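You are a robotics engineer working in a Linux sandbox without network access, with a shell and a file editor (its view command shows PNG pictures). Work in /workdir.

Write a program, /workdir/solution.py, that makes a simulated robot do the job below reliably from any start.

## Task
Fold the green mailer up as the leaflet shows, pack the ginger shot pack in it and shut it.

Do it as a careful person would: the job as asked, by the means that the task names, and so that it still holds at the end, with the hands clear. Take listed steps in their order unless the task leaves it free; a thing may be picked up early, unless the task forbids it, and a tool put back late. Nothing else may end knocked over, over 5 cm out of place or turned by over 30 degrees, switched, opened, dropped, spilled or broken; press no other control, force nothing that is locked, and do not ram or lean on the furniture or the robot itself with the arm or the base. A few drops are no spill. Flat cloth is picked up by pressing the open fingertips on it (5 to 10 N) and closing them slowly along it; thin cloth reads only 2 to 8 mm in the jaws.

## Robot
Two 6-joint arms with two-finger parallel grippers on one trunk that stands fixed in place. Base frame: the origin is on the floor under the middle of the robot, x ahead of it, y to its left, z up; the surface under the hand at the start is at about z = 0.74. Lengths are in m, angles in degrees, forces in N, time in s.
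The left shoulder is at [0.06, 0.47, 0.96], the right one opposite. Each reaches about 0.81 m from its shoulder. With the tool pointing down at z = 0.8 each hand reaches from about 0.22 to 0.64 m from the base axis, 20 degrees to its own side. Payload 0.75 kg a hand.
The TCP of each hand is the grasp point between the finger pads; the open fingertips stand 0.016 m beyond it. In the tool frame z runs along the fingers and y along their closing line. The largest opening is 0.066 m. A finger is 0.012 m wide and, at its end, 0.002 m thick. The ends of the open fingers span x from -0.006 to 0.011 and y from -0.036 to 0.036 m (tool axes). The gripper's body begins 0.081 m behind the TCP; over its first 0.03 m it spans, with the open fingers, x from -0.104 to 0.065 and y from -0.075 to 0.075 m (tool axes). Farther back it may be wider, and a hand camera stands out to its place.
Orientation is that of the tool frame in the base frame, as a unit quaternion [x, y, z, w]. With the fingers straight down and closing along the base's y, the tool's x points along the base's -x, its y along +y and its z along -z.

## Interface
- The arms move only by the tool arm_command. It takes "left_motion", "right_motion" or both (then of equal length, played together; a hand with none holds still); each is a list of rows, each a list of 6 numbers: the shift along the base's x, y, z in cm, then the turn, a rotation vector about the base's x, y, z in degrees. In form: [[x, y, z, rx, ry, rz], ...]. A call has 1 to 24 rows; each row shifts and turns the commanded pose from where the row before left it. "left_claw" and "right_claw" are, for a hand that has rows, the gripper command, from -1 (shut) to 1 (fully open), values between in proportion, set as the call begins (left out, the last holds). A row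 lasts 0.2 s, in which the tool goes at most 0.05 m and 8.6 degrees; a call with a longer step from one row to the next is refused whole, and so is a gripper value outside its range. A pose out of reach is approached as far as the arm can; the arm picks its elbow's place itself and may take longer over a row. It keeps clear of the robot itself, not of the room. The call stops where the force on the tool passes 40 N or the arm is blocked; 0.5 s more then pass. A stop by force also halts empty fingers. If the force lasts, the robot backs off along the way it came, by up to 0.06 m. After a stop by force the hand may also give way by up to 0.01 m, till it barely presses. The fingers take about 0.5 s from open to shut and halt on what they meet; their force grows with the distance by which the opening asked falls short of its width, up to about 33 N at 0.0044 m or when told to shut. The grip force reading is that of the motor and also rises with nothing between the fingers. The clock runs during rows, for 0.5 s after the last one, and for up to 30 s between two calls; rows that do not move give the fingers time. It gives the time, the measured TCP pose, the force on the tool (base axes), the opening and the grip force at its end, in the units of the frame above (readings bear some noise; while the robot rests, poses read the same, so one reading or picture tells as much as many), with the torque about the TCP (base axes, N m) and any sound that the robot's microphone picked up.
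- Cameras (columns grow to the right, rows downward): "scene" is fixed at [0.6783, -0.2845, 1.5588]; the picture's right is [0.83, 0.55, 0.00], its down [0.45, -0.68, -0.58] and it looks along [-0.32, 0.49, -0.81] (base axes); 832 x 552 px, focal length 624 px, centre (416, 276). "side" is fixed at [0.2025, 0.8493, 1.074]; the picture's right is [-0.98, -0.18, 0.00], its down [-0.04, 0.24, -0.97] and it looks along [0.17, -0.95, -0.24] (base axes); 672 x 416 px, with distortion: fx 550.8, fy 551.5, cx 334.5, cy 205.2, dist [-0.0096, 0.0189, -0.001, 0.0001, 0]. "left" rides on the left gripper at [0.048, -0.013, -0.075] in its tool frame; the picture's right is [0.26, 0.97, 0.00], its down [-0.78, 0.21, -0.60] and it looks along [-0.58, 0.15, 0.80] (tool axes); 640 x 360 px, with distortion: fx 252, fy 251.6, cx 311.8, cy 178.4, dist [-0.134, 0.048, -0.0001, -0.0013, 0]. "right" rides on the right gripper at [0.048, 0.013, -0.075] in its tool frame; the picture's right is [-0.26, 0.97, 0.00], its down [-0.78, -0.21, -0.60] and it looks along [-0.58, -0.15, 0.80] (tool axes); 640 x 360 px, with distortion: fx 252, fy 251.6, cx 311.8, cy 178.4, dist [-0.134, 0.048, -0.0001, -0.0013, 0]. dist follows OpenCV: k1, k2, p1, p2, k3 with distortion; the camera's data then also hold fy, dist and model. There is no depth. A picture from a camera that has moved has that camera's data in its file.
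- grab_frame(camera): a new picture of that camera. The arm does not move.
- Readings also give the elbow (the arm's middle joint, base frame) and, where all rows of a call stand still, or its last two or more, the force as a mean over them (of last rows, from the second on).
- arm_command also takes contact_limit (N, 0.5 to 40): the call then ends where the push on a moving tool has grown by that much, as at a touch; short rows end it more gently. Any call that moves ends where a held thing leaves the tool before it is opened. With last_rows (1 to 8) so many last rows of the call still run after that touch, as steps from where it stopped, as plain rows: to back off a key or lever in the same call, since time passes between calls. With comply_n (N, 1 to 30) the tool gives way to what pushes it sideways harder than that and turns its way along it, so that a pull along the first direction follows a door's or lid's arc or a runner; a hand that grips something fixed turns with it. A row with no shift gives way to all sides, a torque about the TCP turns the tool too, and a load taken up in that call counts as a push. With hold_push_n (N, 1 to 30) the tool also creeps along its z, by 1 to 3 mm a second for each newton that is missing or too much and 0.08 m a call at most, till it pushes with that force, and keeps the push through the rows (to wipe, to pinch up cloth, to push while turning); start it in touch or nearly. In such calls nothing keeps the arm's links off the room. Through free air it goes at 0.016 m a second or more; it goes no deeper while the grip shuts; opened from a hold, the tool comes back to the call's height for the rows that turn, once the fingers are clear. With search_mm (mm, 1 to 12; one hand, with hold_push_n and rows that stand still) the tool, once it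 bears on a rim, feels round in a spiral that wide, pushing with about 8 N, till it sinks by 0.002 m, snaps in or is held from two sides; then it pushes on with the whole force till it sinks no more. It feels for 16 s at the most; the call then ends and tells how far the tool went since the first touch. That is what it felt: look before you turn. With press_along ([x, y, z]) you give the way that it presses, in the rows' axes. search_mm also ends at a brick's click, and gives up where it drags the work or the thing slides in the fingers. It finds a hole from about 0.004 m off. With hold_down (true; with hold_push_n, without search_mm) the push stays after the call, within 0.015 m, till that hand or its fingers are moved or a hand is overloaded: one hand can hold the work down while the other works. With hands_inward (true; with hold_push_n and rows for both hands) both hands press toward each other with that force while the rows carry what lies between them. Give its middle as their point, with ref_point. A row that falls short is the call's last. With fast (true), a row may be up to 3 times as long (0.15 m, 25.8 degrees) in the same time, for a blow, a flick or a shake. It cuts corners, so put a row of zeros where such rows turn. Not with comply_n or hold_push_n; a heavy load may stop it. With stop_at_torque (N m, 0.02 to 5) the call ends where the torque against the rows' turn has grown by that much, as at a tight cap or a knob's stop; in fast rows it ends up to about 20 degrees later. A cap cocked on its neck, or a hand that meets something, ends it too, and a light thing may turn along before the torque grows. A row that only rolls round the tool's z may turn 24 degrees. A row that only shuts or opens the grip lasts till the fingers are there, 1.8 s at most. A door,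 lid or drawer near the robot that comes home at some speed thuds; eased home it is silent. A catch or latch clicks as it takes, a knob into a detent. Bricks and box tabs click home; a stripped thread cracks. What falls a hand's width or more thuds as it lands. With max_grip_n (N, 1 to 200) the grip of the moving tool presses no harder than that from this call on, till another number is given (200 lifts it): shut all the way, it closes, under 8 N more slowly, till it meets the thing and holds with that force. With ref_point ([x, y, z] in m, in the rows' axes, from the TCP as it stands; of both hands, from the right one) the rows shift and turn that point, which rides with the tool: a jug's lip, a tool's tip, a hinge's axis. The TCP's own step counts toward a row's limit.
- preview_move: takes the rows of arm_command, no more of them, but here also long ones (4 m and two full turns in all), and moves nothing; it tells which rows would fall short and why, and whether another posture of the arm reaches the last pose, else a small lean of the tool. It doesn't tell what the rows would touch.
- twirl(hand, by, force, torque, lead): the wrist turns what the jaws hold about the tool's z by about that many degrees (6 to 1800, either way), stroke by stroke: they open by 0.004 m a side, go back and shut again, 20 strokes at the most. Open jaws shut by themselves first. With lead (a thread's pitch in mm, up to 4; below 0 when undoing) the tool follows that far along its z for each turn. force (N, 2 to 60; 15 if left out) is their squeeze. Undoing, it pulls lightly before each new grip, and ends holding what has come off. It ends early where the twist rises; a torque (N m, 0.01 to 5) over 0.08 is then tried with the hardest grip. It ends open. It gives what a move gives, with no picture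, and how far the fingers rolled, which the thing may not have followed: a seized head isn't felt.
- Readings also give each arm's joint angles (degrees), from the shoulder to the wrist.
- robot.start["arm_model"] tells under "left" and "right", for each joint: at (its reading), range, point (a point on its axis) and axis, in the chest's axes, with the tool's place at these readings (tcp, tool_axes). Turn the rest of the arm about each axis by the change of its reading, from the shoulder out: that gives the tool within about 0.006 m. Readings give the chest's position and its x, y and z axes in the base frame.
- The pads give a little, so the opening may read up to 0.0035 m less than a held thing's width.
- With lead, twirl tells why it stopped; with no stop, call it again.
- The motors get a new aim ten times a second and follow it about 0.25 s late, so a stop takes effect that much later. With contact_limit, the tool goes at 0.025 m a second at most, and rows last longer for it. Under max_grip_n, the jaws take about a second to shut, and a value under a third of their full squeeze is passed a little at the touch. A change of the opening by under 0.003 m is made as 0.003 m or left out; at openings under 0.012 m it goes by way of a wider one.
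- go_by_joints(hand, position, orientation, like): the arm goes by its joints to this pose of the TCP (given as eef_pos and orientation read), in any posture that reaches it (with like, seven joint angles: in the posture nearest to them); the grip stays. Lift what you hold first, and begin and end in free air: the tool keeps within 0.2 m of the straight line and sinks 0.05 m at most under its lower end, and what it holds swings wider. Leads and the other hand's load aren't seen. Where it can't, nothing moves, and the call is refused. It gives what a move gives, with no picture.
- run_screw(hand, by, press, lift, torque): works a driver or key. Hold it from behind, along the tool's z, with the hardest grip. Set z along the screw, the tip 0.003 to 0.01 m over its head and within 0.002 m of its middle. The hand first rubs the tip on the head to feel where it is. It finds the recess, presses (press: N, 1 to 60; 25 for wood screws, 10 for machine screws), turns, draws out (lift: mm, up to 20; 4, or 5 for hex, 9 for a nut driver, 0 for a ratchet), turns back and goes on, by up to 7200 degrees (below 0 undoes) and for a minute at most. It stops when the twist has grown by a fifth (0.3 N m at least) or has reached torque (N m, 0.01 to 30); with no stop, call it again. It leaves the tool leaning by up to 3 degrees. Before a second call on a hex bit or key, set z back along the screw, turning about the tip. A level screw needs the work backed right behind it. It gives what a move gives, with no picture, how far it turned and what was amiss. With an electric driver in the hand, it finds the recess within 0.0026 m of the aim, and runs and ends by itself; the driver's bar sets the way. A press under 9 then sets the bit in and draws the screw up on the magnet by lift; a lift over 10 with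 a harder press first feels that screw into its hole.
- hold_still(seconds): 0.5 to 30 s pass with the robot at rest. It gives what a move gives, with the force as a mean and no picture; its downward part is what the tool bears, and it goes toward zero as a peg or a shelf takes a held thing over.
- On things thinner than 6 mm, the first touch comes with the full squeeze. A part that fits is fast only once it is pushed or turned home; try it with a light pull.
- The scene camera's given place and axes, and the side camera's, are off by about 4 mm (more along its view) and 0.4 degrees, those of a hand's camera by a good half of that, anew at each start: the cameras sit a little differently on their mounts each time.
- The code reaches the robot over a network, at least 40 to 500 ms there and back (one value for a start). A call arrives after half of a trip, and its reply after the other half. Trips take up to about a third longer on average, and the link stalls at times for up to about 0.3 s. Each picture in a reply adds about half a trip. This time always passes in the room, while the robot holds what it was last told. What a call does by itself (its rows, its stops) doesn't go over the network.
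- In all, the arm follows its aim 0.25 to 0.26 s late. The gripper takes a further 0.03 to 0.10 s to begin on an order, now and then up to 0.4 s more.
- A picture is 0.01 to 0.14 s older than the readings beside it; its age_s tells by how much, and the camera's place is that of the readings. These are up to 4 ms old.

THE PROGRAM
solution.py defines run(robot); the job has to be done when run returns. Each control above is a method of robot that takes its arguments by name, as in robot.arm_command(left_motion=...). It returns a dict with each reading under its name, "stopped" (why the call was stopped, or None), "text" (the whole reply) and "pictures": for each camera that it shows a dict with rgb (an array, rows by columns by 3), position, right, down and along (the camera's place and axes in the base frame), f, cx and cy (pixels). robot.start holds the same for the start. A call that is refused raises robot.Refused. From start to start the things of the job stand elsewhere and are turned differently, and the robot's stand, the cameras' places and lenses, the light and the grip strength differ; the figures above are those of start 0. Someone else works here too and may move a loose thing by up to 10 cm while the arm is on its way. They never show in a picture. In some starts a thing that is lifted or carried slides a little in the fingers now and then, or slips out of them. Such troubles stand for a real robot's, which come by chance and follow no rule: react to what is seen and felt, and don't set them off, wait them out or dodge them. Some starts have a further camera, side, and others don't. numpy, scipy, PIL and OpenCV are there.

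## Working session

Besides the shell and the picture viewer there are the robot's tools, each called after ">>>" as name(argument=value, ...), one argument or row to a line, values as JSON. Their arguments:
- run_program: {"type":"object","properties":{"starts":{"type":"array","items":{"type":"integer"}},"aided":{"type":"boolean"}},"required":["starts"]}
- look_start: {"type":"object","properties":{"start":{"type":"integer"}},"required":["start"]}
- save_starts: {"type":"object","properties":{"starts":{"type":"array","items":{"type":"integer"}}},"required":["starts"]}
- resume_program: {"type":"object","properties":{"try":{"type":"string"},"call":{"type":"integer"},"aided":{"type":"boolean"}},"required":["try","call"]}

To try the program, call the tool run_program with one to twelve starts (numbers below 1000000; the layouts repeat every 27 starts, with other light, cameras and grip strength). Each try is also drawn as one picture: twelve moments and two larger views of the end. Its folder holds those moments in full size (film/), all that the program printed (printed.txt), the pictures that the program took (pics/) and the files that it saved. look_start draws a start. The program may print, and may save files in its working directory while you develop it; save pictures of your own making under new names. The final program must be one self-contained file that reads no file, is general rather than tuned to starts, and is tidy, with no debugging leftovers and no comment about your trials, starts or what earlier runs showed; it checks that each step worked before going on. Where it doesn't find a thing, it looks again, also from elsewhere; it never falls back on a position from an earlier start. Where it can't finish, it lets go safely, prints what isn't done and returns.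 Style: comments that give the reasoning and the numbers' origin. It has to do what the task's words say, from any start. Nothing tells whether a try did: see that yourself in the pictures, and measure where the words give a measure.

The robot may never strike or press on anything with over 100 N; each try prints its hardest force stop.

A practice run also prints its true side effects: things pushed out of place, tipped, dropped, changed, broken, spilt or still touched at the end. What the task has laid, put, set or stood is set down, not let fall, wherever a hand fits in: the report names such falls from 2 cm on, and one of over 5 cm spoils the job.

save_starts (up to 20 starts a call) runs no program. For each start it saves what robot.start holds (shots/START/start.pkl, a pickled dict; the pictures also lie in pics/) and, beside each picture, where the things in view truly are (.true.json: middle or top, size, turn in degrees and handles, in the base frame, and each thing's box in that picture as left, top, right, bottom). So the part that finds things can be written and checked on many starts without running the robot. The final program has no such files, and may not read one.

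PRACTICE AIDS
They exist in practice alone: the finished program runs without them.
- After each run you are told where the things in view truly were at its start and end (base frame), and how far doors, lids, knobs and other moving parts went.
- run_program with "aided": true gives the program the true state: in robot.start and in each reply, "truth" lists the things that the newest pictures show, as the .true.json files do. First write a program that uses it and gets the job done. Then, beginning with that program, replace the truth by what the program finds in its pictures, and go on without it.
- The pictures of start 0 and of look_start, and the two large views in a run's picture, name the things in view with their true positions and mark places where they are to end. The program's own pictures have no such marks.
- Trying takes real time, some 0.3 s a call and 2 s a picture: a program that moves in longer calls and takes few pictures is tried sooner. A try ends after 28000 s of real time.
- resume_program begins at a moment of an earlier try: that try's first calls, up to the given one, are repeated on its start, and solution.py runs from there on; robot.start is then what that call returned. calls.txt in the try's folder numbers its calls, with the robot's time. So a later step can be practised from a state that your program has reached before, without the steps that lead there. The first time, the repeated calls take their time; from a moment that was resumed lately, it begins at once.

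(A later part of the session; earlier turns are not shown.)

>>> run_program(
  starts=[0,2,7,11],
  aided=true,
)

```text
start 0: the program ran to its end; ended at 517 s after 250 calls; force stops 0; side effects: none; picture: runs/060_start0/film.png
truly, at the start (base frame, m): green mailer middle [0.283, 0.094, 0.741], turned -70.0 degrees; ginger shot pack middle [0.393, -0.127, 0.758], turned 5.0 degrees; green mailer inside top [0.287, 0.096, 0.743], turned -70.0 degrees; green mailer right inner wall middle [0.341, -0.062, 0.741], turned to 0.0 degrees (shut 90.0, open 0.0); green mailer right wall top middle [0.332, -0.037, 0.741], turned to 0.0 degrees (shut 90.0, open 0.0); green mailer right outer wall middle [0.322, -0.011, 0.741], turned to 0.0 degrees (shut 90.0, open 0.0); green mailer right front ear middle [0.25, -0.032, 0.741], turned to -0.0 degrees (shut 90.0, open 0.0); kale wad middle [0.381, -0.25, 0.764], turned -85.0 degrees; green mailer left lid wing middle [0.393, 0.236, 0.741], turned to 0.0 degrees (shut 90.0, open 0.0); green mailer right back ear middle [0.391, 0.02, 0.741], turned to 0.0 degrees (shut 90.0, open 0.0); pineapple cube middle [0.31, -0.275, 0.764], turned -111.0 degrees; green mailer tuck flap middle [0.492, 0.172, 0.741], turned to 0.0 degrees (shut 90.0, open 0.0); green mailer lid middle [0.425, 0.147, 0.741], turned to -0.0 degrees (shut 90.0, open 0.0); green mailer left back ear middle [0.316, 0.221, 0.741], turned to 0.0 degrees (shut 90.0, open 0.0); kale wad middle [0.377, -0.307, 0.764], turned -98.0 degrees; green mailer back wall middle [0.355, 0.121, 0.741], turned to -0.0 degrees (shut 90.0, open 0.0)
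truly, at the end (base frame, m): green mailer middle [0.353, 0.086, 0.741], turned -53.0 degrees; ginger shot pack middle [0.285, -0.148, 0.758], turned -30.0 degrees; green mailer inside top [0.356, 0.089, 0.743], turned -53.0 degrees; green mailer right front ear middle [0.358, -0.045, 0.742], turned to 0.0 degrees (shut 90.0, open 0.0); green mailer left back ear middle [0.348, 0.217, 0.742], turned to 0.1 degrees (shut 90.0, open 0.0); green mailer left lid wing middle [0.418, 0.253, 0.742], turned to 0.0 degrees (shut 90.0, open 0.0); green mailer left inner wall middle [0.253, 0.22, 0.742], turned to 0.0 degrees (shut 90.0, open 0.0); kale wad middle [0.381, -0.25, 0.764], turned -85.0 degrees; green mailer left wall top middle [0.269, 0.198, 0.742], turned to 0.1 degrees (shut 90.0, open 0.0); green mailer left outer wall middle [0.285, 0.176, 0.742], turned to 0.1 degrees (shut 90.0, open 0.0); pineapple cube middle [0.31, -0.275, 0.764], turned -111.0 degrees; green mailer right inner wall middle [0.453, -0.047, 0.742], turned to 0.0 degrees (shut 90.0, open 0.0); green mailer right wall top middle [0.437, -0.025, 0.742], turned to 0.1 degrees (shut 90.0, open 0.0); green mailer right outer wall middle [0.421, -0.004, 0.742], turned to 0.0 degrees (shut 90.0, open 0.0); green mailer front wall middle [0.292, 0.041, 0.742], turned to 0.0 degrees (shut 90.0, open 0.0); kale wad middle [0.377, -0.307, 0.764], turned -98.0 degrees
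truly, parts that move: green mailer right inner wall turns from 90 (shut) to 0 (open) degrees: 0 at the start, 0 to 0 on the way, 0 at the end; green mailer right wall top turns from 90 (shut) to 0 (open) degrees: 0 at the start, 0 to 0.1 on the way, 0.1 at the end; green mailer right outer wall turns from 90 (shut) to 0 (open) degrees: 0 at the start, 0 to 0.1 on the way, 0 at the end; green mailer right front ear turns from 90 (shut) to 0 (open) degrees: -0 at the start, -0 to -0 on the way, 0 at the end; green mailer left lid wing turns from 90 (shut) to 0 (open) degrees: 0 at the start, 0 to 0 on the way, 0 at the end; green mailer right back ear turns from 90 (shut) to 0 (open) degrees: 0 at the start, 0 to 0.1 on the way, 0.1 at the end; green mailer tuck flap turns from 90 (shut) to 0 (open) degrees: 0 at the start, 0 to 0 on the way, -0 at the end; green mailer lid turns from 90 (shut) to 0 (open) degrees: -0 at the start, -0 to -0 on the way, -0 at the end
While folding the front wall: the right hand has not got to where it was sent.
While folding the front wall: the right hand has not got to where it was sent.
While folding the front wall: the right hand has not got to where it was sent.
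While folding the front wall: the right hand has not got to where it was sent.

start 2: the program ran to its end; ended at 1256 s after 701 calls; force stops 0; side effects: none; picture: runs/060_start2/film.png
truly, at the start (base frame, m): green mailer middle [0.34, 0.206, 0.741], turned -69.0 degrees; ginger shot pack middle [0.368, -0.099, 0.758], turned -158.0 degrees; green mailer inside top [0.344, 0.208, 0.743], turned -69.0 degrees; green mailer right inner wall middle [0.399, 0.05, 0.741], turned to 0.0 degrees (shut 90.0, open 0.0); green mailer right wall top middle [0.389, 0.075, 0.741], turned to 0.0 degrees (shut 90.0, open 0.0); green mailer right front ear middle [0.307, 0.079, 0.741], turned to -0.0 degrees (shut 90.0, open 0.0); green mailer left lid wing middle [0.45, 0.348, 0.741], turned to 0.0 degrees (shut 90.0, open 0.0); green mailer left back ear middle [0.372, 0.333, 0.741], turned to 0.0 degrees (shut 90.0, open 0.0); green mailer right outer wall middle [0.38, 0.101, 0.741], turned to 0.0 degrees (shut 90.0, open 0.0); kale wad middle [0.381, -0.2, 0.764], turned -85.0 degrees; green mailer left inner wall middle [0.281, 0.362, 0.741], turned to 0.0 degrees (shut 90.0, open 0.0); green mailer left wall top middle [0.291, 0.337, 0.741], turned to 0.0 degrees (shut 90.0, open 0.0); green mailer left outer wall middle [0.3, 0.312, 0.741], turned to -0.0 degrees (shut 90.0, open 0.0); pineapple cube middle [0.31, -0.225, 0.764], turned -111.0 degrees; green mailer right back ear middle [0.448, 0.132, 0.741], turned to 0.0 degrees (shut 90.0, open 0.0); green mailer lid middle [0.482, 0.26, 0.741], turned to -0.0 degrees (shut 90.0, open 0.0)
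truly, at the end (base frame, m): green mailer middle [0.316, 0.158, 0.742], turned -145.0 degrees; ginger shot pack middle [0.508, -0.175, 0.758], turned -111.0 degrees; green mailer inside top [0.318, 0.155, 0.743], turned -145.0 degrees; green mailer tuck flap middle [0.316, 0.157, 0.9], turned to 1.0 degrees (shut 90.0, open 0.0); green mailer left lid wing middle [0.41, 0.187, 0.837], turned to -1.2 degrees (shut 90.0, open 0.0); green mailer lid middle [0.334, 0.133, 0.836], turned to 24.4 degrees (shut 90.0, open 0.0); green mailer left wall top middle [0.386, 0.207, 0.79], turned to 90.1 degrees (shut 90.0, open 0.0); green mailer left front ear middle [0.368, 0.231, 0.764], turned to 89.4 degrees (shut 90.0, open 0.0); kale wad middle [0.381, -0.2, 0.764], turned -85.0 degrees; pineapple cube middle [0.31, -0.225, 0.764], turned -111.0 degrees; green mailer left inner wall middle [0.383, 0.205, 0.766], turned to 89.1 degrees (shut 90.0, open 0.0); green mailer left outer wall middle [0.388, 0.209, 0.766], turned to 89.4 degrees (shut 90.0, open 0.0); green mailer front wall middle [0.286, 0.201, 0.765], turned to 90.2 degrees (shut 90.0, open 0.0); kale wad middle [0.377, -0.257, 0.764], turned -98.0 degrees; green mailer left back ear middle [0.403, 0.183, 0.764], turned to 89.4 degrees (shut 90.0, open 0.0); pineapple cube middle [0.305, -0.285, 0.764], turned -97.0 degrees
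truly, parts that move: green mailer right inner wall turns from 90 (shut) to 0 (open) degrees: 0 at the start, 0 to 99.6 on the way, 84 at the end; green mailer right wall top turns from 90 (shut) to 0 (open) degrees: 0 at the start, -0.2 to 99.6 on the way, 95.2 at the end; green mailer right front ear turns from 90 (shut) to 0 (open) degrees: -0 at the start, -11 to 147.6 on the way, 89.4 at the end; green mailer left lid wing turns from 90 (shut) to 0 (open) degrees: 0 at the start, -6.6 to 6.3 on the way, -1.2 at the end; green mailer left back ear turns from 90 (shut) to 0 (open) degrees: 0 at the start, -26.1 to 146.9 on the way, 89.4 at the end; green mailer right outer wall turns from 90 (shut) to 0 (open) degrees: 0 at the start, 0 to 90.5 on the way, 89.4 at the end; green mailer left inner wall turns from 90 (shut) to 0 (open) degrees: 0 at the start, 0 to 99.7 on the way, 89.1 at the end; green mailer left wall top turns from 90 (shut) to 0 (open) degrees: 0 at the start, 0 to 99.8 on the way, 90.1 at the end
While folding the front wall: the right hand has not got to where it was sent.
While folding the right ears: the right hand has not got to where it was sent.
While putting the pack in: the right hand has not got to where it was sent.
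While putting the pack in: the mailer has been moved.
While putting the pack in: the mailer has been moved.
While putting the pack in: the right hand has not got to where it was sent.

start 7: the program ran to its end; ended at 1550 s after 832 calls; force stops 0; side effects: none; picture: runs/060_start7/film.png
truly, at the start (base frame, m): green mailer middle [0.267, 0.012, 0.741], turned -127.0 degrees; ginger shot pack middle [0.409, -0.276, 0.758], turned 163.0 degrees; green mailer inside top [0.271, 0.009, 0.743], turned -127.0 degrees; green mailer left back ear middle [0.393, 0.051, 0.741], turned to 0.0 degrees (shut 90.0, open 0.0); green mailer left outer wall middle [0.336, 0.101, 0.741], turned to -0.0 degrees (shut 90.0, open 0.0); green mailer left wall top middle [0.353, 0.123, 0.741], turned to 0.0 degrees (shut 90.0, open 0.0); green mailer left inner wall middle [0.369, 0.144, 0.741], turned to 0.0 degrees (shut 90.0, open 0.0); green mailer back wall middle [0.328, -0.035, 0.741], turned to -0.0 degrees (shut 90.0, open 0.0); kale wad middle [0.381, -0.4, 0.764], turned -85.0 degrees; green mailer left lid wing middle [0.446, -0.006, 0.741], turned to 0.0 degrees (shut 90.0, open 0.0); green mailer left front ear middle [0.273, 0.143, 0.741], turned to -0.0 degrees (shut 90.0, open 0.0); green mailer lid middle [0.388, -0.08, 0.741], turned to -0.0 degrees (shut 90.0, open 0.0); pineapple cube middle [0.31, -0.425, 0.764], turned -111.0 degrees; green mailer front wall middle [0.207, 0.058, 0.741], turned to 0.0 degrees (shut 90.0, open 0.0); kale wad middle [0.377, -0.457, 0.764], turned -98.0 degrees; green mailer right lid wing middle [0.332, -0.156, 0.741], turned to 0.0 degrees (shut 90.0, open 0.0)
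truly, at the end (base frame, m): green mailer middle [0.369, 0.119, 0.741], turned -91.0 degrees; ginger shot pack middle [0.369, 0.103, 0.761], turned -91.0 degrees; green mailer inside top [0.373, 0.119, 0.743], turned -91.0 degrees; green mailer left lid wing middle [0.381, 0.198, 0.826], turned to 82.3 degrees (shut 90.0, open 0.0); green mailer left wall top middle [0.37, 0.205, 0.79], turned to 86.9 degrees (shut 90.0, open 0.0); green mailer right lid wing middle [0.379, 0.046, 0.826], turned to 103.3 degrees (shut 90.0, open 0.0); green mailer right wall top middle [0.368, 0.034, 0.789], turned to 94.3 degrees (shut 90.0, open 0.0); green mailer left outer wall middle [0.37, 0.208, 0.766], turned to 89.4 degrees (shut 90.0, open 0.0); green mailer left front ear middle [0.34, 0.205, 0.764], turned to 89.4 degrees (shut 90.0, open 0.0); green mailer left inner wall middle [0.37, 0.201, 0.766], turned to 92.3 degrees (shut 90.0, open 0.0); green mailer right outer wall middle [0.368, 0.031, 0.766], turned to 89.4 degrees (shut 90.0, open 0.0); green mailer left back ear middle [0.4, 0.204, 0.764], turned to 89.4 degrees (shut 90.0, open 0.0); green mailer right front ear middle [0.338, 0.035, 0.764], turned to 89.4 degrees (shut 90.0, open 0.0); green mailer right inner wall middle [0.368, 0.038, 0.765], turned to 84.8 degrees (shut 90.0, open 0.0); green mailer right back ear middle [0.398, 0.034, 0.764], turned to 89.4 degrees (shut 90.0, open 0.0); green mailer tuck flap middle [0.349, 0.119, 0.874], turned to 69.4 degrees (shut 90.0, open 0.0)
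truly, parts that move: green mailer left back ear turns from 90 (shut) to 0 (open) degrees: 0 at the start, -14 to 146.1 on the way, 89.4 at the end; green mailer left outer wall turns from 90 (shut) to 0 (open) degrees: -0 at the start, -0 to 90.6 on the way, 89.4 at the end; green mailer left wall top turns from 90 (shut) to 0 (open) degrees: 0 at the start, 0 to 99.8 on the way, 86.9 at the end; green mailer left inner wall turns from 90 (shut) to 0 (open) degrees: 0 at the start, 0 to 99.8 on the way, 92.3 at the end; green mailer back wall turns from 90 (shut) to 0 (open) degrees: -0 at the start, -0 to 142.7 on the way, 90.3 at the end; green mailer left lid wing turns from 90 (shut) to 0 (open) degrees: 0 at the start, 0 to 172 on the way, 82.3 at the end; green mailer left front ear turns from 90 (shut) to 0 (open) degrees: -0 at the start, -15.6 to 148.3 on the way, 89.4 at the end; green mailer lid turns from 90 (shut) to 0 (open) degrees: -0 at the start, -4.3 to 60.2 on the way, 30.1 at the end
While folding the front wall: the right hand has not got to where it was sent.
While locking the left side wall: the left arm would run into a joint's stop.
While locking the left side wall: the left arm would run into a joint's stop.
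While locking the left side wall: the left arm would run into a joint's stop.
While putting the pack in: the right hand has not got to where it was sent.
While shutting the lid: the left hand has not got to where it was sent.
While shutting the lid: the mailer has been moved.
While shutting the lid: the mailer has been moved.
While shutting the lid: the mailer has been moved.

start 11: the program ran to its end; ended at 467 s after 249 calls; force stops 0; side effects: none; picture: runs/060_start11/film.png
truly, at the start (base frame, m): green mailer middle [0.383, 0.127, 0.741], turned -67.0 degrees; ginger shot pack middle [0.661, -0.173, 0.758], turned 0.0 degrees; green mailer inside top [0.387, 0.128, 0.743], turned -67.0 degrees; small mixer base middle [0.375, -0.675, 0.758], turned -90.0 degrees; drying rest middle [0.415, -0.79, 0.747], turned -90.0 degrees; green mailer left outer wall middle [0.339, 0.23, 0.741], turned to -0.0 degrees (shut 90.0, open 0.0); green mailer left wall top middle [0.328, 0.255, 0.741], turned to 0.0 degrees (shut 90.0, open 0.0); green mailer left back ear middle [0.41, 0.255, 0.741], turned to 0.0 degrees (shut 90.0, open 0.0); green mailer left inner wall middle [0.317, 0.28, 0.741], turned to 0.0 degrees (shut 90.0, open 0.0); green mailer left front ear middle [0.272, 0.196, 0.741], turned to -0.0 degrees (shut 90.0, open 0.0); green mailer back wall middle [0.454, 0.157, 0.741], turned to -0.0 degrees (shut 90.0, open 0.0); green mailer front wall middle [0.313, 0.097, 0.741], turned to 0.0 degrees (shut 90.0, open 0.0); travel blender motor middle [0.535, -0.54, 0.791], turned -90.0 degrees; green mailer left lid wing middle [0.486, 0.274, 0.741], turned to 0.0 degrees (shut 90.0, open 0.0); green mailer lid middle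 [0.522, 0.187, 0.741], turned to -0.0 degrees (shut 90.0, open 0.0); green mailer right outer wall middle [0.428, 0.023, 0.741], turned to 0.0 degrees (shut 90.0, open 0.0)
truly, at the end (base frame, m): green mailer middle [0.382, 0.075, 0.742], turned -52.0 degrees; ginger shot pack middle [0.661, -0.173, 0.758], turned 0.0 degrees; green mailer inside top [0.385, 0.077, 0.743], turned -52.0 degrees; green mailer left back ear middle [0.374, 0.206, 0.742], turned to 0.1 degrees (shut 90.0, open 0.0); green mailer right front ear middle [0.389, -0.056, 0.742], turned to 0.0 degrees (shut 90.0, open 0.0); green mailer left lid wing middle [0.443, 0.244, 0.742], turned to 0.0 degrees (shut 90.0, open 0.0); green mailer left inner wall middle [0.278, 0.206, 0.742], turned to -0.0 degrees (shut 90.0, open 0.0); green mailer left wall top middle [0.295, 0.185, 0.742], turned to 0.2 degrees (shut 90.0, open 0.0); pineapple cube middle [0.41, -0.275, 0.764], turned -111.0 degrees; green mailer left outer wall middle [0.312, 0.163, 0.742], turned to 0.2 degrees (shut 90.0, open 0.0); green mailer right wall top middle [0.468, -0.035, 0.742], turned to 0.1 degrees (shut 90.0, open 0.0); green mailer right inner wall middle [0.485, -0.056, 0.742], turned to -0.0 degrees (shut 90.0, open 0.0); kale wad middle [0.481, -0.25, 0.764], turned -85.0 degrees; green mailer right outer wall middle [0.451, -0.013, 0.742], turned to 0.0 degrees (shut 90.0, open 0.0); green mailer front wall middle [0.322, 0.028, 0.742], turned to 0.1 degrees (shut 90.0, open 0.0); green mailer back wall middle [0.442, 0.123, 0.742], turned to 0.0 degrees (shut 90.0, open 0.0)
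truly, parts that move: green mailer left outer wall turns from 90 (shut) to 0 (open) degrees: -0 at the start, -0 to 0.2 on the way, 0.2 at the end; green mailer left wall top turns from 90 (shut) to 0 (open) degrees: 0 at the start, 0 to 0.2 on the way, 0.2 at the end; green mailer left back ear turns from 90 (shut) to 0 (open) degrees: 0 at the start, 0 to 0.1 on the way, 0.1 at the end; green mailer left inner wall turns from 90 (shut) to 0 (open) degrees: 0 at the start, 0 to 0 on the way, -0 at the end; green mailer left front ear turns from 90 (shut) to 0 (open) degrees: -0 at the start, -0 to 0.1 on the way, 0.1 at the end; green mailer back wall turns from 90 (shut) to 0 (open) degrees: -0 at the start, -0 to -0 on the way, 0 at the end; green mailer front wall turns from 90 (shut) to 0 (open) degrees: 0 at the start, 0 to 0.1 on the way, 0.1 at the end; green mailer left lid wing turns from 90 (shut) to 0 (open) degrees: 0 at the start, 0 to 0 on the way, 0 at the end
While folding the front wall: the right hand has not got to where it was sent.
While folding the front wall: the right hand has not got to where it was sent.
While folding the front wall: the right hand has not got to where it was sent.
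While folding the front wall: the right hand has not got to where it was sent.
```

```bash
cd /workdir; ls -d runs/06*; grep '^==' runs/060_start7/log.txt; for s in 0 11; do echo "--- $s"; cut -c1-170 runs/060_start$s/log.txt | grep -n -A14 -m1 "== 1 " ; grep -B8 -A3 -m1 TROUBLE runs/060_start$s/log.txt | cut -c1-170; done
```

```text
runs/060_start0
runs/060_start11
runs/060_start2
runs/060_start7
== 0 call 34 clock 66 real 59
== 1 call 143 clock 256 real 245
== 2 call 217 clock 398 real 400
== 3 call 265 clock 480 real 506
== 4 call 293 clock 540 real 589
== 5 call 350 clock 657 real 714
== 6 call 390 clock 743 real 823
== 7 call 472 clock 910 real 1076
== 8 call 657 clock 1245 real 1495
== 9 call 694 clock 1312 real 1555
== 10 call 740 clock 1390 real 1655
== end call 832 clock 1549 real 1855
--- 0
70:== 1 call 107 clock 225 real 184
71-PACK 291,-154,-30 err -1.3,0.5,0.0
72-. 108 enter:836 r(-112,174,134) e(-0,1,-1) w66/0 | 0,0,-0
73-. 109 enter:837 r(-111,75,80) e(-1,0,0) w66/0 | 0,0,-0
74-. 111 enter:836 l(94,183,133) e(-1,0,-2) w0/24 | 0,0,-0
75-. 112 enter:837 l(24,-9,82) e(-1,2,-1) w0/24 | 0,0,-0
76-L 115 hold_down:1227 343,84,30 err -0.1,0.8,0.0 doubt 0.003
77-. 116 hold_down:1228 l(25,-12,22) e(0,-2,-1) w0/24 | -0,1,0
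78-. 117 hold_down:1229 l(24,-12,11) e(-0,-1,2) w0/24 | -0,1,0
79-. 118 hold_down:1230 l(24,-11,5) e(-0,-0,-0) w0/24 | -0,1,0
80-. 119 fold_front:1251 l(24,-11,5) e(-0,-0,-0) w0/24 | -0,1,0
81-L 122 fold_front:1252 343,83,30 err -0.2,1.1,0.1 doubt 0.002
82-. 123 catch:1159 r(-89,30,51) e(0,-0,0) w66/0 | -0,1,0
83-. 124 catch:1160 r(-87,28,23) e(1,-2,2) w66/0 | -0,1,0
84-. 125 catch:1161 r(-83,31,10) e(-1,0,-1) w66/0 | -0,1,-0
. 118 hold_down:1230 l(24,-11,5) e(-0,-0,-0) w0/24 | -0,1,0
. 119 fold_front:1251 l(24,-11,5) e(-0,-0,-0) w0/24 | -0,1,0
L 122 fold_front:1252 343,83,30 err -0.2,1.1,0.1 doubt 0.002
. 123 catch:1159 r(-89,30,51) e(0,-0,0) w66/0 | -0,1,0
. 124 catch:1160 r(-87,28,23) e(1,-2,2) w66/0 | -0,1,0
. 125 catch:1161 r(-83,31,10) e(-1,0,-1) w66/0 | -0,1,-0
. 126 catch:1162 r(-80,31,6) e(-3,1,-0) w66/0 | -1,1,0
. 127 catch:1163 r(-67,32,6) e(1,2,0) w66/0 | -1,1,0
TROUBLE 128 Trouble('the right hand has not got to where it was sent')
  129 back_off:1697 l(24,-11,6) e(0,-1,0) w0/24 | 2,0,1
. 130 back_off:1697 r(-39,43,43) e(2,-0,1) w66/0 | 2,0,1
  131 back_off:1700 l(24,-12,6) e(-0,-2,1) w25/0 | 6,-5,1
--- 11
55:== 1 call 92 clock 175 real 140
56-PACK 659,-167,0 err 1.4,2.4,0.0
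57-. 93 enter:836 r(-112,171,134) e(2,-0,-1) w66/0 | 0,0,0
58-. 94 enter:837 r(-112,77,81) e(-2,2,1) w66/0 | 0,0,0
59-  96 enter:836 l(101,178,137) e(4,-3,3) w0/25 | 0,0,0
60-. 97 enter:837 l(23,-10,83) e(-1,1,0) w0/24 | 0,0,0
61-L 100 hold_down:1227 366,84,31 err 0.1,0.9,0.1 doubt 0.004
62-. 101 hold_down:1228 l(24,-12,22) e(-1,-1,-0) w0/25 | 0,1,0
63-. 102 hold_down:1229 l(24,-12,10) e(-0,-2,-0) w0/25 | 0,1,0
64-. 103 hold_down:1230 l(25,-11,5) e(1,0,-1) w0/25 | 0,1,0
65-. 104 fold_front:1251 l(25,-11,5) e(1,-0,-1) w0/25 | 0,1,0
66-L 107 fold_front:1252 366,85,31 err 0.0,0.6,0.1 doubt 0.002
67-. 108 catch:1159 r(-88,30,51) e(2,-1,0) w66/0 | -0,1,0
68-. 109 catch:1160 r(-85,27,24) e(3,-3,3) w66/0 | -0,1,0
69-. 110 catch:1161 r(-83,32,9) e(-1,2,-2) w66/0 | -0,1,0
. 103 hold_down:1230 l(25,-11,5) e(1,0,-1) w0/25 | 0,1,0
. 104 fold_front:1251 l(25,-11,5) e(1,-0,-1) w0/25 | 0,1,0
L 107 fold_front:1252 366,85,31 err 0.0,0.6,0.1 doubt 0.002
. 108 catch:1159 r(-88,30,51) e(2,-1,0) w66/0 | -0,1,0
. 109 catch:1160 r(-85,27,24) e(3,-3,3) w66/0 | -0,1,0
. 110 catch:1161 r(-83,32,9) e(-1,2,-2) w66/0 | -0,1,0
. 111 catch:1162 r(-81,32,6) e(-4,2,0) w66/1 | -0,1,0
. 112 catch:1163 r(-68,32,6) e(-0,1,-0) w66/1 | -0,1,0
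TROUBLE 113 Trouble('the right hand has not got to where it was sent')
  114 back_off:1697 l(25,-11,5) e(0,-0,0) w0/25 | 4,-0,2
. 115 back_off:1697 r(-40,42,47) e(2,-0,3) w66/0 | 4,-0,2
  116 back_off:1700 l(25,-11,6) e(-0,-1,1) w25/0 | 7,-5,2
```

```bash
cd /workdir && for s in 0 2 7 11; do echo "--- $s"; grep -A2 "^CAL" runs/060_start$s/log.txt | tail -3; done; echo; awk '/^== 1 /,/^== 2 /' runs/060_start2/log.txt | grep -E "catch:1163|lift:|TROUBLE|raise_edge|fold_front|get_under|^L" | cut -c1-150; echo;  awk '/^== 1 /,/^== 2 /' runs/060_start7/log.txt | grep -E "catch:1163|lift:|TROUBLE|raise_edge|fold_front|get_under|^L" | cut -c1-150; echo; awk '/^== 0 /,/^== 1 /' runs/053_start26/log.txt | grep -E "catch:|lift:|TROUBLE|raise_edge|fold_front|get_under|^L" | cut -c1-150
```

```text
--- 0
CAL 27 misfit 0.67 off 7.4,-6.8,-0.4 
   left -0.4,0.4,-0.7,1.5,0.2,-2.7 m 1.0,-0.3,-0.3 b 6.1,-6.3,-1.3 
   right -0.7,0.2,0.0,1.7,-2.7,4.6 m -2.2,-1.8,3.5 b -3.1,-5.4,4.5
--- 2
CAL 29 misfit 0.60 off 7.4,0.3,-0.4 
   left -0.3,-0.8,0.0,0.8,-0.6,2.0 m -0.3,1.4,1.4 b 3.1,0.5,-5.5 
   right -0.4,-0.1,0.1,1.5,-1.9,-1.1 m -3.5,1.0,5.6 b -1.6,0.1,1.0
--- 7
CAL 29 misfit 0.79 off -11.9,-2.5,0.2 
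   left 0.3,0.0,0.1,-1.2,3.2,-0.0 m 2.8,-2.0,-2.0 b 0.6,-3.9,-1.9 
   right 0.6,0.8,-0.2,-0.7,1.2,3.3 m -2.9,-0.5,1.9 b -4.4,-3.6,6.1
--- 11
CAL 30 misfit 0.63 off -3.4,3.9,0.1 
   left 0.2,-0.0,-0.0,-1.1,1.0,-0.8 m -4.2,-0.1,4.7 b -1.6,2.5,-2.2 
   right 0.2,-0.6,0.9,0.5,-0.6,-0.9 m -1.6,0.7,0.9 b -0.3,2.0,1.2

L 128 hold_down:1227 357,88,32 err 0.2,0.8,0.1 doubt 0.004
. 132 fold_front:1251 l(25,-11,5) e(0,-1,-1) w0/17 | -0,1,0
L 135 fold_front:1252 356,88,32 err -0.1,0.6,0.1 doubt 0.003
. 140 catch:1163 r(-68,33,6) e(-0,3,1) w66/1 | -0,0,0
TROUBLE 141 Trouble('the right hand has not got to where it was sent')
L 152 stand_by:1709 367,87,34 err 0.3,0.1,-0.0 doubt 0.001 front=-0/0
L 156 drag_blank:1103 368,87,34 err -0.0,0.2,-0.2 doubt 0.003
L 165 drag_blank:1115 352,80,35 err 0.5,-0.1,0.2 doubt 0.001
L 173 hold_down:1227 353,79,35 err 0.4,0.8,0.2 doubt 0.004
. 177 fold_front:1251 l(26,-12,5) e(1,-1,-1) w0/17 | 0,1,0
L 180 fold_front:1252 352,79,35 err 0.4,0.5,0.1 doubt 0.003
. 185 catch:1163 r(-68,31,6) e(-0,0,0) w66/0 | -0,0,0
  186 lift:1175 r(-58,35,28) e(-0,5,-7) w66/0 | 4,-1,2 front=26
  187 lift:1176 r(-76,30,19) e(1,-0,2) w66/0 | 4,-1,2 front=8
. 188 raise_edge:1242 r(-91,31,62) e(0,1,-0) w66/0 | 4,-1,2
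L 191 raise_edge:1243 356,80,37 err 0.4,0.4,0.2 doubt 0.002 front=8/8
  192 fold_front:1255 l(23,-12,5) e(2,-2,-0) w0/17 | 0,0,0
. 193 get_under:1200 r(-98,26,36) e(-1,-0,-1) w26/0 | 0,0,0
. 194 get_under:1201 r(-100,27,7) e(-3,0,-0) w26/1 | 0,0,0
. 195 get_under:1202 r(-86,25,8) e(-0,-2,0) w27/4 | 0,0,0
  196 fold_front:1259 r(-12,23,34) e(-1,-3,2) w27/2 | 3,1,-0 front=138 Lfe=-6 Rfe=-6
  198 fold_front:1262 r(-34,25,44) e(1,-1,1) w26/1 | 3,1,0 front=99 Lfe=-1 Rfe=-1
  199 fold_front:1263 r(-48,26,47) e(1,0,1) w26/0 | 3,1,0 front=82
. 200 fold_front:1264 r(-53,47,91) e(1,0,1) w26/0 | 3,1,-0
L 207 stand_by:1709 354,83,37 err 0.2,0.0,0.0 doubt 0.005 front=83/82

L 151 hold_down:1227 341,74,29 err 0.6,0.8,0.0 doubt 0.004
. 155 fold_front:1251 l(25,-12,6) e(1,-1,-0) w0/21 | 1,1,-0
L 158 fold_front:1252 341,74,29 err 0.4,0.8,0.0 doubt 0.004
. 163 catch:1163 r(-68,32,6) e(0,2,0) w66/0 | -0,1,0
TROUBLE 164 Trouble('the right hand has not got to where it was sent')
L 175 stand_by:1709 348,73,30 err -0.4,-0.2,0.1 doubt 0.001 front=0/0
L 183 hold_down:1227 348,72,30 err 0.2,0.7,0.2 doubt 0.004
. 187 fold_front:1251 l(24,-12,5) e(-1,-1,-0) w0/23 | 0,1,0
L 190 fold_front:1252 348,73,30 err -0.1,0.7,0.1 doubt 0.004
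. 195 catch:1163 r(-68,31,6) e(0,1,0) w66/1 | -0,1,0
  196 lift:1175 r(-62,33,28) e(-4,2,-8) w66/1 | 0,1,0 front=27
  197 lift:1176 r(-79,31,16) e(-2,0,-1) w66/0 | 0,0,1 front=8
. 198 raise_edge:1242 r(-91,30,63) e(0,-0,1) w66/0 | 0,0,1
L 201 raise_edge:1243 348,72,31 err 0.4,0.8,0.1 doubt 0.003 front=9/8
. 202 fold_front:1255 l(24,-11,6) e(-1,-1,-0) w0/23 | 0,1,0
. 203 get_under:1200 r(-97,26,39) e(1,0,1) w26/0 | 0,1,0
. 204 get_under:1201 r(-98,26,7) e(-1,-0,-1) w26/0 | 0,1,0
. 205 get_under:1202 r(-86,26,7) e(-0,-0,0) w27/2 | 0,1,0
  206 fold_front:1259 r(-13,25,32) e(-3,-1,1) w27/3 | 0,1,0 front=139 Lfe=-8 Rfe=-8
  208 fold_front:1262 r(-35,26,44) e(-0,-1,0) w26/0 | 0,1,0 front=100 Lfe=-3 Rfe=-3
  209 fold_front:1263 r(-48,27,46) e(1,1,1) w26/0 | 0,1,0 front=84
. 210 fold_front:1264 r(-53,46,91) e(0,-1,0) w26/0 | 0,1,0
L 217 stand_by:1709 346,74,31 err -0.2,-0.4,0.1 doubt 0.006 front=84/84 Lfe=1/-3 Rfe=-0/-3

L 94 hold_down:1184 347,74,30 err 0.3,0.4,0.0 doubt 0.004
. 98 fold_front:1208 l(25,-9,6) e(0,1,0) w0/23 | 0,0,-0
L 101 fold_front:1209 347,75,30 err 0.2,0.1,0.0 doubt 0.002
. 102 catch:1118 r(-91,30,50) e(-1,-0,-1) w66/0 | 0,0,0
. 103 catch:1119 r(-87,29,21) e(1,-2,0) w66/0 | -0,-0,0
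. 104 catch:1120 r(-82,31,10) e(0,1,-1) w66/0 | -0,-0,0
. 105 catch:1121 r(-80,31,5) e(-4,1,-1) w66/0 | -0,-0,0
. 106 catch:1122 r(-68,33,5) e(-0,2,-1) w66/1 | -0,-0,-0
  107 lift:1134 r(-58,36,28) e(0,6,-7) w66/0 | 3,-1,2 front=28
  108 lift:1135 r(-79,32,15) e(-2,2,-3) w66/0 | 3,-1,2 front=9
. 109 raise_edge:1199 r(-90,31,65) e(1,0,3) w66/0 | 3,-1,2
L 112 raise_edge:1200 350,75,31 err 0.2,-0.2,0.1 doubt 0.002 front=9/9
  113 fold_front:1212 l(22,-10,6) e(1,1,0) w0/23 | 0,-0,0
. 114 get_under:1157 r(-97,26,40) e(1,-0,2) w26/0 | 0,-0,0
. 115 get_under:1158 r(-97,26,8) e(-0,-0,-1) w26/0 | 0,-0,0
. 116 get_under:1159 r(-86,26,6) e(-1,-0,-1) w27/3 | 0,-0,0
  117 fold_front:1216 r(-15,25,31) e(-4,-2,-1) w27/3 | 0,-0,0 front=139 Lfe=-8 Rfe=-8
  119 fold_front:1219 r(-36,25,43) e(-1,-1,-1) w26/0 | 0,-0,0 front=100 Lfe=-1 Rfe=-1
  120 fold_front:1220 r(-48,26,46) e(0,-0,0) w26/0 | 0,-0,0 front=83
. 121 fold_front:1221 r(-53,46,90) e(0,0,-0) w26/0 | 0,-0,0
L 128 attempt:1599 347,76,31 err 0.1,0.1,-0.0 doubt 0.007 front=83/83
```

```bash
cd /workdir && awk '/^== 2 /,0' runs/060_start2/log.txt | grep -v '^\.' | grep -vE "^PACK" | cut -c1-150 | head -150
```

```text
== 2 call 207 clock 358 real 364
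  208 enter:836 l(116,169,135) e(-0,-0,0) w66/0 | 0,0,0
L 214 hold_down:1227 354,83,37 err -0.0,-0.3,0.0 doubt 0.002
L 220 start_back:1272 355,84,37 err -0.1,-0.9,0.1 doubt 0.003
  226 lift:1175 l(137,71,67) e(-6,-3,-0) w66/0 | -2,-2,0
L 231 raise_edge:1243 355,82,37 err -0.8,-0.6,0.3 doubt 0.002 back=0/0
  237 lift:1175 l(141,75,65) e(-2,0,-2) w66/1 | -2,-1,1 back=20 lid=14 Lwing=6
  238 lift:1176 l(172,74,27) e(2,-0,0) w66/0 | -3,-1,1 back=3 lid=-1 Lwing=0
L 242 raise_edge:1243 354,80,37 err -0.5,-0.0,0.1 doubt 0.002 back=2/3
  243 get_under:1200 l(174,74,38) e(-0,-0,0) w66/0 | -1,-0,0
  246 start_back:1277 l(24,84,127) e(-1,-3,2) w66/1 | -1,-0,0 back=79 lid=14 Lwing=4
  247 start_back:1281 l(91,77,110) e(-2,-2,1) w66/0 | -1,0,0 back=54 lid=8
  248 start_back:1282 l(138,72,86) e(-2,-2,1) w66/0 | -1,-0,1 back=35 lid=5 Lwing=2
L 255 stand_by:1709 352,79,38 err 0.4,-0.4,-0.1 doubt 0.005 back=36/35
== 3 call 255 clock 434 real 465
  256 enter:836 r(-134,155,134) e(0,-0,-1) w0/18 | 0,-0,-0
L 260 hold_down:1227 352,79,38 err 0.0,-0.4,-0.2 doubt 0.001
L 266 fold_back:1289 352,79,38 err 0.0,-0.3,-0.0 doubt 0.002
  274 fold_back:1297 l(22,5,30) e(-1,-2,9) w0/19 | 0,-0,-0 back=142 Lbe=-9 Rbe=-9
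  276 fold_back:1300 l(32,5,34) e(2,-3,5) w0/18 | 0,-0,0 back=130 Lbe=-11 Rbe=-11
  278 lift_off:1233 r(-11,168,87) e(-0,-2,2) w0/19 | 4,-0,-0
  279 leave:840 l(119,167,136) e(1,-0,1) w0/19 r(-133,155,136) e(1,-0,1) w0/19 | 19,-0,-0
  280 leave:841 l(119,167,134) e(0,-1,-1) w66/0 r(-134,155,134) e(-0,-1,-1) w66/0 | 17,-0,1
L 283 stand_by:1709 352,78,38 err 17.4,0.3,0.9 doubt 0.008 back=87/130 Rbe=-7/-11
== 4 call 283 clock 493 real 542
  284 enter:836 r(-135,156,135) e(-1,-0,-0) w40/0 | 20,0,-0
  285 enter:837 r(-60,25,85) e(-2,0,-0) w40/0 | 0,0,-0 back=87
L 288 pinch_front:1312 352,79,38 err 0.2,-0.4,0.0 doubt 0.003 Rbe=-8/-11
  290 pinch_front:1314 r(-50,25,18) e(3,-0,2) w2/24 | 3,-2,-0 front=88
  291 carry:1334 r(-48,21,21) e(4,-4,5) w2/24 | 6,3,-0
  292 release_front:1321 r(-47,20,21) e(5,-5,5) w2/24 | 7,3,-0
  293 release_front:1322 r(-47,20,21) e(5,-5,5) w40/0 | 7,4,-0 front=82 back=85
  294 lift_off:1233 r(-56,42,97) e(4,-3,6) w40/0 | 7,4,-0
L 300 stand_by:1709 422,54,-0 err 0.5,0.3,-0.3 doubt 0.003
  301 enter:836 r(-9,205,134) e(1,-0,-1) w0/19 | 1,0,-0
L 305 hold_down:1227 422,54,-0 err 0.5,0.4,-0.2 doubt 0.003
L 311 fold_ears:1368 422,54,-0 err -0.0,0.3,-0.3 doubt 0.024
  316 push_ear:1358 l(27,115,19) e(-0,-2,1) w0/18 | -0,0,-0 back=91 Lbe=48
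  317 push_ear:1362 l(46,127,15) e(-0,-0,-1) w0/18 | -0,0,-0 Lbe=22
  323 push_ear:1358 l(30,58,20) e(2,0,0) w0/18 | -0,0,-0 back=81 Lbe=146
  325 push_ear:1362 l(22,105,21) e(2,1,1) w0/17 | -0,0,-0 Lbe=86
  330 push_ear:1358 l(-22,64,18) e(-1,-1,1) w0/17 | -0,0,-0 front=78 Lfe=145
  332 push_ear:1362 l(-18,102,13) e(1,-0,1) w0/18 | 0,0,-0 front=76 Lfe=85
  335 lift_off:1233 r(-9,131,83) e(-0,4,-2) w0/19 | -2,-2,-0
L 340 stand_by:1709 420,51,-0 err 0.7,0.5,-0.0 doubt 0.003 Lbe=86/86 Lfe=82/85
== 5 call 340 clock 603 real 665
  341 enter:836 l(-11,204,135) e(-1,-1,-0) w0/18 | 1,0,-0
L 345 hold_down:1227 420,51,-0 err 0.3,0.2,0.1 doubt 0.004 Lbe=84/86 Lfe=81/85
L 351 fold_ears:1368 420,51,-0 err 0.5,0.3,-0.1 doubt 0.012 Lbe=85/86 Lfe=82/85
TROUBLE 355 Trouble('the right hand has not got to where it was sent')
  358 back_off:1700 l(-8,113,9) e(-0,-5,5) w23/0 | 1,5,-1
  359 back_off:1703 l(-17,153,86) e(2,-1,1) w25/0 | 1,9,-1
  360 back_off:1700 r(82,117,33) e(0,-4,5) w25/0 | 1,9,-1
L 366 stand_by:1709 421,59,-1 err 0.1,0.2,-0.0 doubt 0.002 Lbe=85/86 Lfe=82/84 Rbe=-11/-11 Rfe=-1/-1
  367 enter:836 l(-14,206,135) e(0,1,-0) w0/19 | 0,0,-0
L 371 hold_down:1227 421,59,-1 err 0.2,0.1,0.1 doubt 0.004 Lbe=84/86 Lfe=81/84
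L 377 fold_ears:1368 421,59,-1 err 0.2,0.7,0.1 doubt 0.012 Lbe=83/86 Lfe=82/84
  381 push_ear:1357 r(77,122,17) e(0,-3,4) w0/19 | 0,1,0
  382 push_ear:1358 r(27,116,17) e(-1,-0,-1) w0/19 | 0,1,0 back=90 Rbe=45
  383 push_ear:1362 r(47,128,13) e(-1,0,-2) w0/19 | 0,1,0 Rbe=20
  386 push_ear:1356 r(86,158,59) e(-1,0,-1) w0/19 | 0,1,0 back=87
  389 push_ear:1358 r(30,57,21) e(-1,-1,1) w0/19 | 0,1,0 back=81 Rbe=149
  391 push_ear:1362 r(22,104,21) e(0,-1,1) w0/19 | 0,1,0 Rbe=87
  396 push_ear:1358 r(-26,64,18) e(-2,-1,1) w0/20 | 0,1,0 Rfe=147
  398 push_ear:1362 r(-22,101,13) e(-1,-2,0) w0/19 | 0,1,0 Rfe=86
  401 lift_off:1233 l(-7,125,87) e(1,-3,2) w0/20 | -2,3,0
L 406 stand_by:1709 419,61,-1 err 0.4,0.4,0.0 doubt 0.002 Lbe=84/86 Lfe=83/84 Rbe=88/87 Rfe=88/86
== 6 call 406 clock 720 real 798
  407 enter:836 l(-12,205,137) e(1,1,2) w40/0 | 0,0,0
L 411 pinch_front:1312 420,61,-1 err 0.1,1.0,0.1 doubt 0.002 Lbe=84/86 Lfe=86/84 Rbe=90/87 Rfe=91/86
  413 pinch_front:1314 l(-54,44,15) e(-1,0,-1) w2/24 | -1,-1,-0 front=89
L 417 fold_side:1510 418,59,-1 err 0.1,0.6,0.0 doubt 0.005 Lbe=85/85 Lfe=86/84 Rbe=95/87 Rfe=89/86
  418 enter:836 r(-6,205,134) e(-0,-0,-1) w0/18 | 0,1,0
  420 square_back:1385 r(52,100,106) e(0,-0,1) w0/18 | 0,1,0 back=92
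  421 square_back:1386 r(85,170,107) e(0,-0,2) w0/17 | 0,1,0 back=87
  430 curl_side:1404 r(-4,130,67) e(2,-0,2) w66/0 | 2,2,1 Rtop=49 Rinner=18
  432 curl_side:1409 r(-7,165,42) e(-0,-0,0) w66/0 | 2,2,1 Rtop=24 Rinner=5
L 438 again:1505 420,61,-0 err 0.3,0.1,0.0 doubt 0.006 Lfe=86/84 Rbe=98/87 Rfe=86/86 Rtop=24/24
  439 enter:836 r(-8,204,135) e(0,-1,-0) w66/0 | 0,0,0
  443 raise_side:1431 r(-1,106,28) e(-1,1,-0) w66/1 | 1,0,0 Router=11
  444 raise_side:1432 r(-1,60,56) e(0,-0,1) w66/0 | 2,1,1 Rbe=89 Rfe=89 Router=89
  446 raise_side:1435 r(-1,91,49) e(-0,-0,0) w66/0 | 2,1,1 Rbe=87 Rfe=86 Router=51
L 452 again:1505 421,63,0 err 0.2,-1.2,0.1 doubt 0.008 Lfe=86/84 Rbe=98/87 Rfe=86/86 Router=51/51 Rtop=25/25
  453 enter:836 r(-12,205,135) e(-1,-0,0) w24/0 | 0,-1,0
  455 roll_side:1453 r(-0,139,58) e(0,-1,0) w24/0 | 0,-1,0 Router=53
  456 roll_side:1454 r(-1,91,64) e(-2,-3,2) w23/0 | -0,-1,-0 Rbe=90 Rfe=90 Router=90 Rtop=29
  457 roll_side:1455 r(-1,82,53) e(-2,-1,3) w24/0 | -0,-1,-0 Rtop=64 Rinner=13
  458 roll_side:1466 r(-2,81,42) e(-1,-0,1) w24/0 | -0,-1,-0 Rtop=96
  459 roll_side:1466 r(-1,79,37) e(-1,-1,5) w24/1 | -0,-2,-0 Rtop=100 Rinner=25
  460 roll_side:1466 r(-1,79,25) e(-0,-1,2) w24/2 | -0,-2,-0 Rinner=48
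  461 roll_side:1466 r(-1,78,13) e(-1,-1,4) w26/2 | -0,-1,-0 Rinner=57
  STOP 462 latch_side:1471 stopped in row 5 (right hand): the held thing left the tool; the commanded pose is now the measured one
  HEARD 463 click, click
  463 latch_side:1471 l(-51,45,15) e(2,2,-1) w2/24 | 1,-0,0 Rtop=80 Rinner=99
L 474 again:1505 419,64,-1 err 0.2,-2.0,0.3 doubt 0.007 Lbe=88/85 Lfe=86/84 Rbe=97/89 Rfe=86/89 Router=88/89 Rtop=60/82 Rinner=85/97
  479 press_side:1491 r(-1,84,52) e(-1,-0,0) w0/18 | -1,-2,-0 Rtop=95 Rinner=86
  481 release_front:1321 l(-55,43,15) e(-2,2,-1) w2/24 | -3,-3,-1
L 488 stand_by:1709 416,62,-1 err 0.4,-1.0,0.0 doubt 0.004 Lbe=89/85 Lfe=87/84 Rtop=88/95 Rinner=91/84
== 7 call 488 clock 877 real 1051
  489 enter:836 r(-5,205,135) e(0,-1,-0) w40/0 | 0,-1,0
L 493 pinch_front:1312 415,61,-1 err 1.1,0.2,-0.0 doubt 0.003 Lbe=89/85 Lfe=87/84 Rtop=88/95 Rinner=91/84
L 504 stand_by:1709 355,10,0 err 0.6,-0.9,-0.2 doubt 0.004 Lbe=89/85 Lfe=88/84 Rtop=88/95 Rinner=91/84
  506 enter:836 r(-11,204,134) e(-0,-1,-1) w40/0 | 1,-1,-0
L 510 pinch_front:1312 354,10,0 err 1.3,-0.6,-0.2 doubt 0.003 Lbe=89/85 Lfe=89/84 Rtop=88/95 Rinner=91/84
L 516 fold_side:1510 353,8,1 err 0.5,-0.5,-0.0 doubt 0.002 Lbe=89/85 Lfe=90/84 Rtop=88/95 Rinner=91/84
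  523 curl_side:1404 l(-6,130,63) e(-0,1,-1) w66/0 | 1,-1,-1 Louter=27 Ltop=10 Linner=9
  525 curl_side:1409 l(-6,167,42) e(-0,1,-0) w66/0 | 1,-1,-1 Louter=11 Ltop=1 Linner=1
L 531 again:1505 354,7,0 err 0.4,-0.4,-0.1 doubt 0.002 Lbe=90/85 Lfe=90/84 Ltop=5/1 Rtop=88/95 Rinner=91/84
  536 raise_side:1431 l(-0,102,31) e(-0,-3,2) w66/0 | 1,-1,-1 Louter=24 Ltop=5 Linner=4
  537 raise_side:1432 l(-2,59,56) e(-0,-1,1) w66/0 | 1,-1,-1 Lbe=90 Lfe=90 Louter=90 Ltop=1 Linner=1
  539 raise_side:1435 l(1,91,48) e(1,0,-0) w66/0 | 1,-1,-1 Lbe=86 Lfe=87 Louter=50
L 545 again:1505 355,5,-0 err 0.5,0.3,-0.1 doubt 0.008 Lbe=90/86 Lfe=90/87 Louter=49/50 Ltop=3/1 Rtop=88/95 Rinner=91/84
  546 enter:836 l(-12,204,136) e(0,-1,1) w24/0 | 0,0,0
  548 roll_side:1453 l(2,140,58) e(2,0,0) w24/0 | 0,1,0 Louter=67
  549 roll_side:1454 l(-2,93,62) e(-2,-2,-0) w23/0 | 0,0,0 Lbe=90 Lfe=90 Louter=91 Ltop=18 Linner=10
  550 roll_side:1455 l(-1,82,50) e(-2,-1,0) w24/0 | 0,0,0 Ltop=65
  551 roll_side:1466 l(-1,80,43) e(-1,-1,2) w24/0 | 0,0,0 Ltop=89
  552 roll_side:1466 l(-2,79,35) e(-1,-2,3) w23/3 | 0,0,0 Ltop=100 Linner=26
  553 roll_side:1466 l(-1,79,26) e(-1,-2,3) w23/3 | 0,0,0 Linner=47
  554 roll_side:1466 l(-1,76,11) e(-1,-2,2) w27/1 | 0,0,0 Linner=56
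  STOP 555 latch_side:1471 stopped in row 5 (left hand): the held thing left the tool; the commanded pose is now the measured one
  556 latch_side:1471 r(-54,43,15) e(-1,2,-1) w2/24 | 0,0,0 Ltop=80 Linner=99
  HEARD 557 click, click
  561 latch_side:1479 l(-1,87,10) e(-1,2,-2) w30/0 | -0,1,0 Linner=97
L 567 again:1505 355,4,-0 err 0.4,2.2,0.0 doubt 0.002 lid=7/4 Lfe=90/89 Louter=88/89 Ltop=60/82 Linner=85/97 Router=92/89 Rtop=88/95 Rinner=91/84
  572 press_side:1491 l(-1,86,51) e(-1,2,-1) w0/19 | 0,2,0 Ltop=88 Linner=91
L 581 stand_by:1709 355,6,0 err 0.7,0.5,0.2 doubt 0.010 Router=93/89 Rtop=88/95 Rinner=91/84
== 8 call 581 clock 1044 real 1301
  582 enter:836 r(-10,205,135) e(1,-0,0) w66/0 | 1,1,0
TOOK 522,-148,-112 err -0.8,0.6,-1.8 w 53.4 lean 0
  590 put_pack_in:1567 r(-11,0,90) e(-1,0,-2) w53/9 | -60,141,-30
  592 put_pack_in:1572 r(167,155,93) e(0,1,-2) w53/9 | -55,149,-34 back=90
TROUBLE 596 Trouble('the right hand has not got to where it was sent')
L 607 stand_by:1709 300,154,-34 err -0.5,0.8,-0.3 doubt 0.005 Router=92/89 Rtop=88/95 Rinner=91/84
  609 enter:836 r(109,176,136) e(3,1,1) w40/0 | -1,1,-0
  610 enter:837 r(-59,43,87) e(-1,-1,2) w40/0 | -36,50,-35
L 613 pinch_front:1312 297,216,-69 err 0.4,0.1,0.1 doubt 0.001 Rtop=88/95 Rinner=91/85
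TROUBLE 613 Trouble('the mailer has been moved')
  614 back_off:1697 l(21,42,132) e(-0,0,-1) w66/0 | 0,0,0
L 625 stand_by:1709 297,215,-69 err -0.2,1.1,-0.5 doubt 0.009 Rtop=88/95 Rinner=91/85
L 630 pinch_front:1312 299,215,-69 err -1.5,-0.4,-0.1 doubt 0.006 Rtop=88/95 Rinner=91/85
  631 pinch_front:1313 l(-57,43,17) e(-1,-1,1) w40/0 | -2,-0,-0
  633 carry:1334 l(-59,54,14) e(-6,9,-2) w3/24 | -15,5,-10 lid=18
  634 release_front:1321 l(-59,53,14) e(-6,9,-2) w3/24 | -15,5,-10
  NOTE 635 left hand out of reach, approached as far as the arm can row 1 (row 1: the arm can't take that pose from this posture; short by 0.0 m and 4
  635 release_front:1322 l(-61,53,14) e(-8,9,-2) w41/1 | -37,18,-29
  636 lift_off:1233 l(-62,66,90) e(-1,2,-1) w41/0 | -65,52,-51 lid=6
  637 leave:840 l(-9,205,132) e(1,-0,-3) w41/0 r(-10,205,135) e(0,-0,-0) w65/0 | -70,42,-45
L 641 stand_by:1709 284,47,-45 err 0.9,1.1,0.0 doubt 0.009 Rtop=88/95 Rinner=91/85
  643 enter:836 r(139,152,135) e(-0,0,-0) w40/0 | 1,1,-0
```

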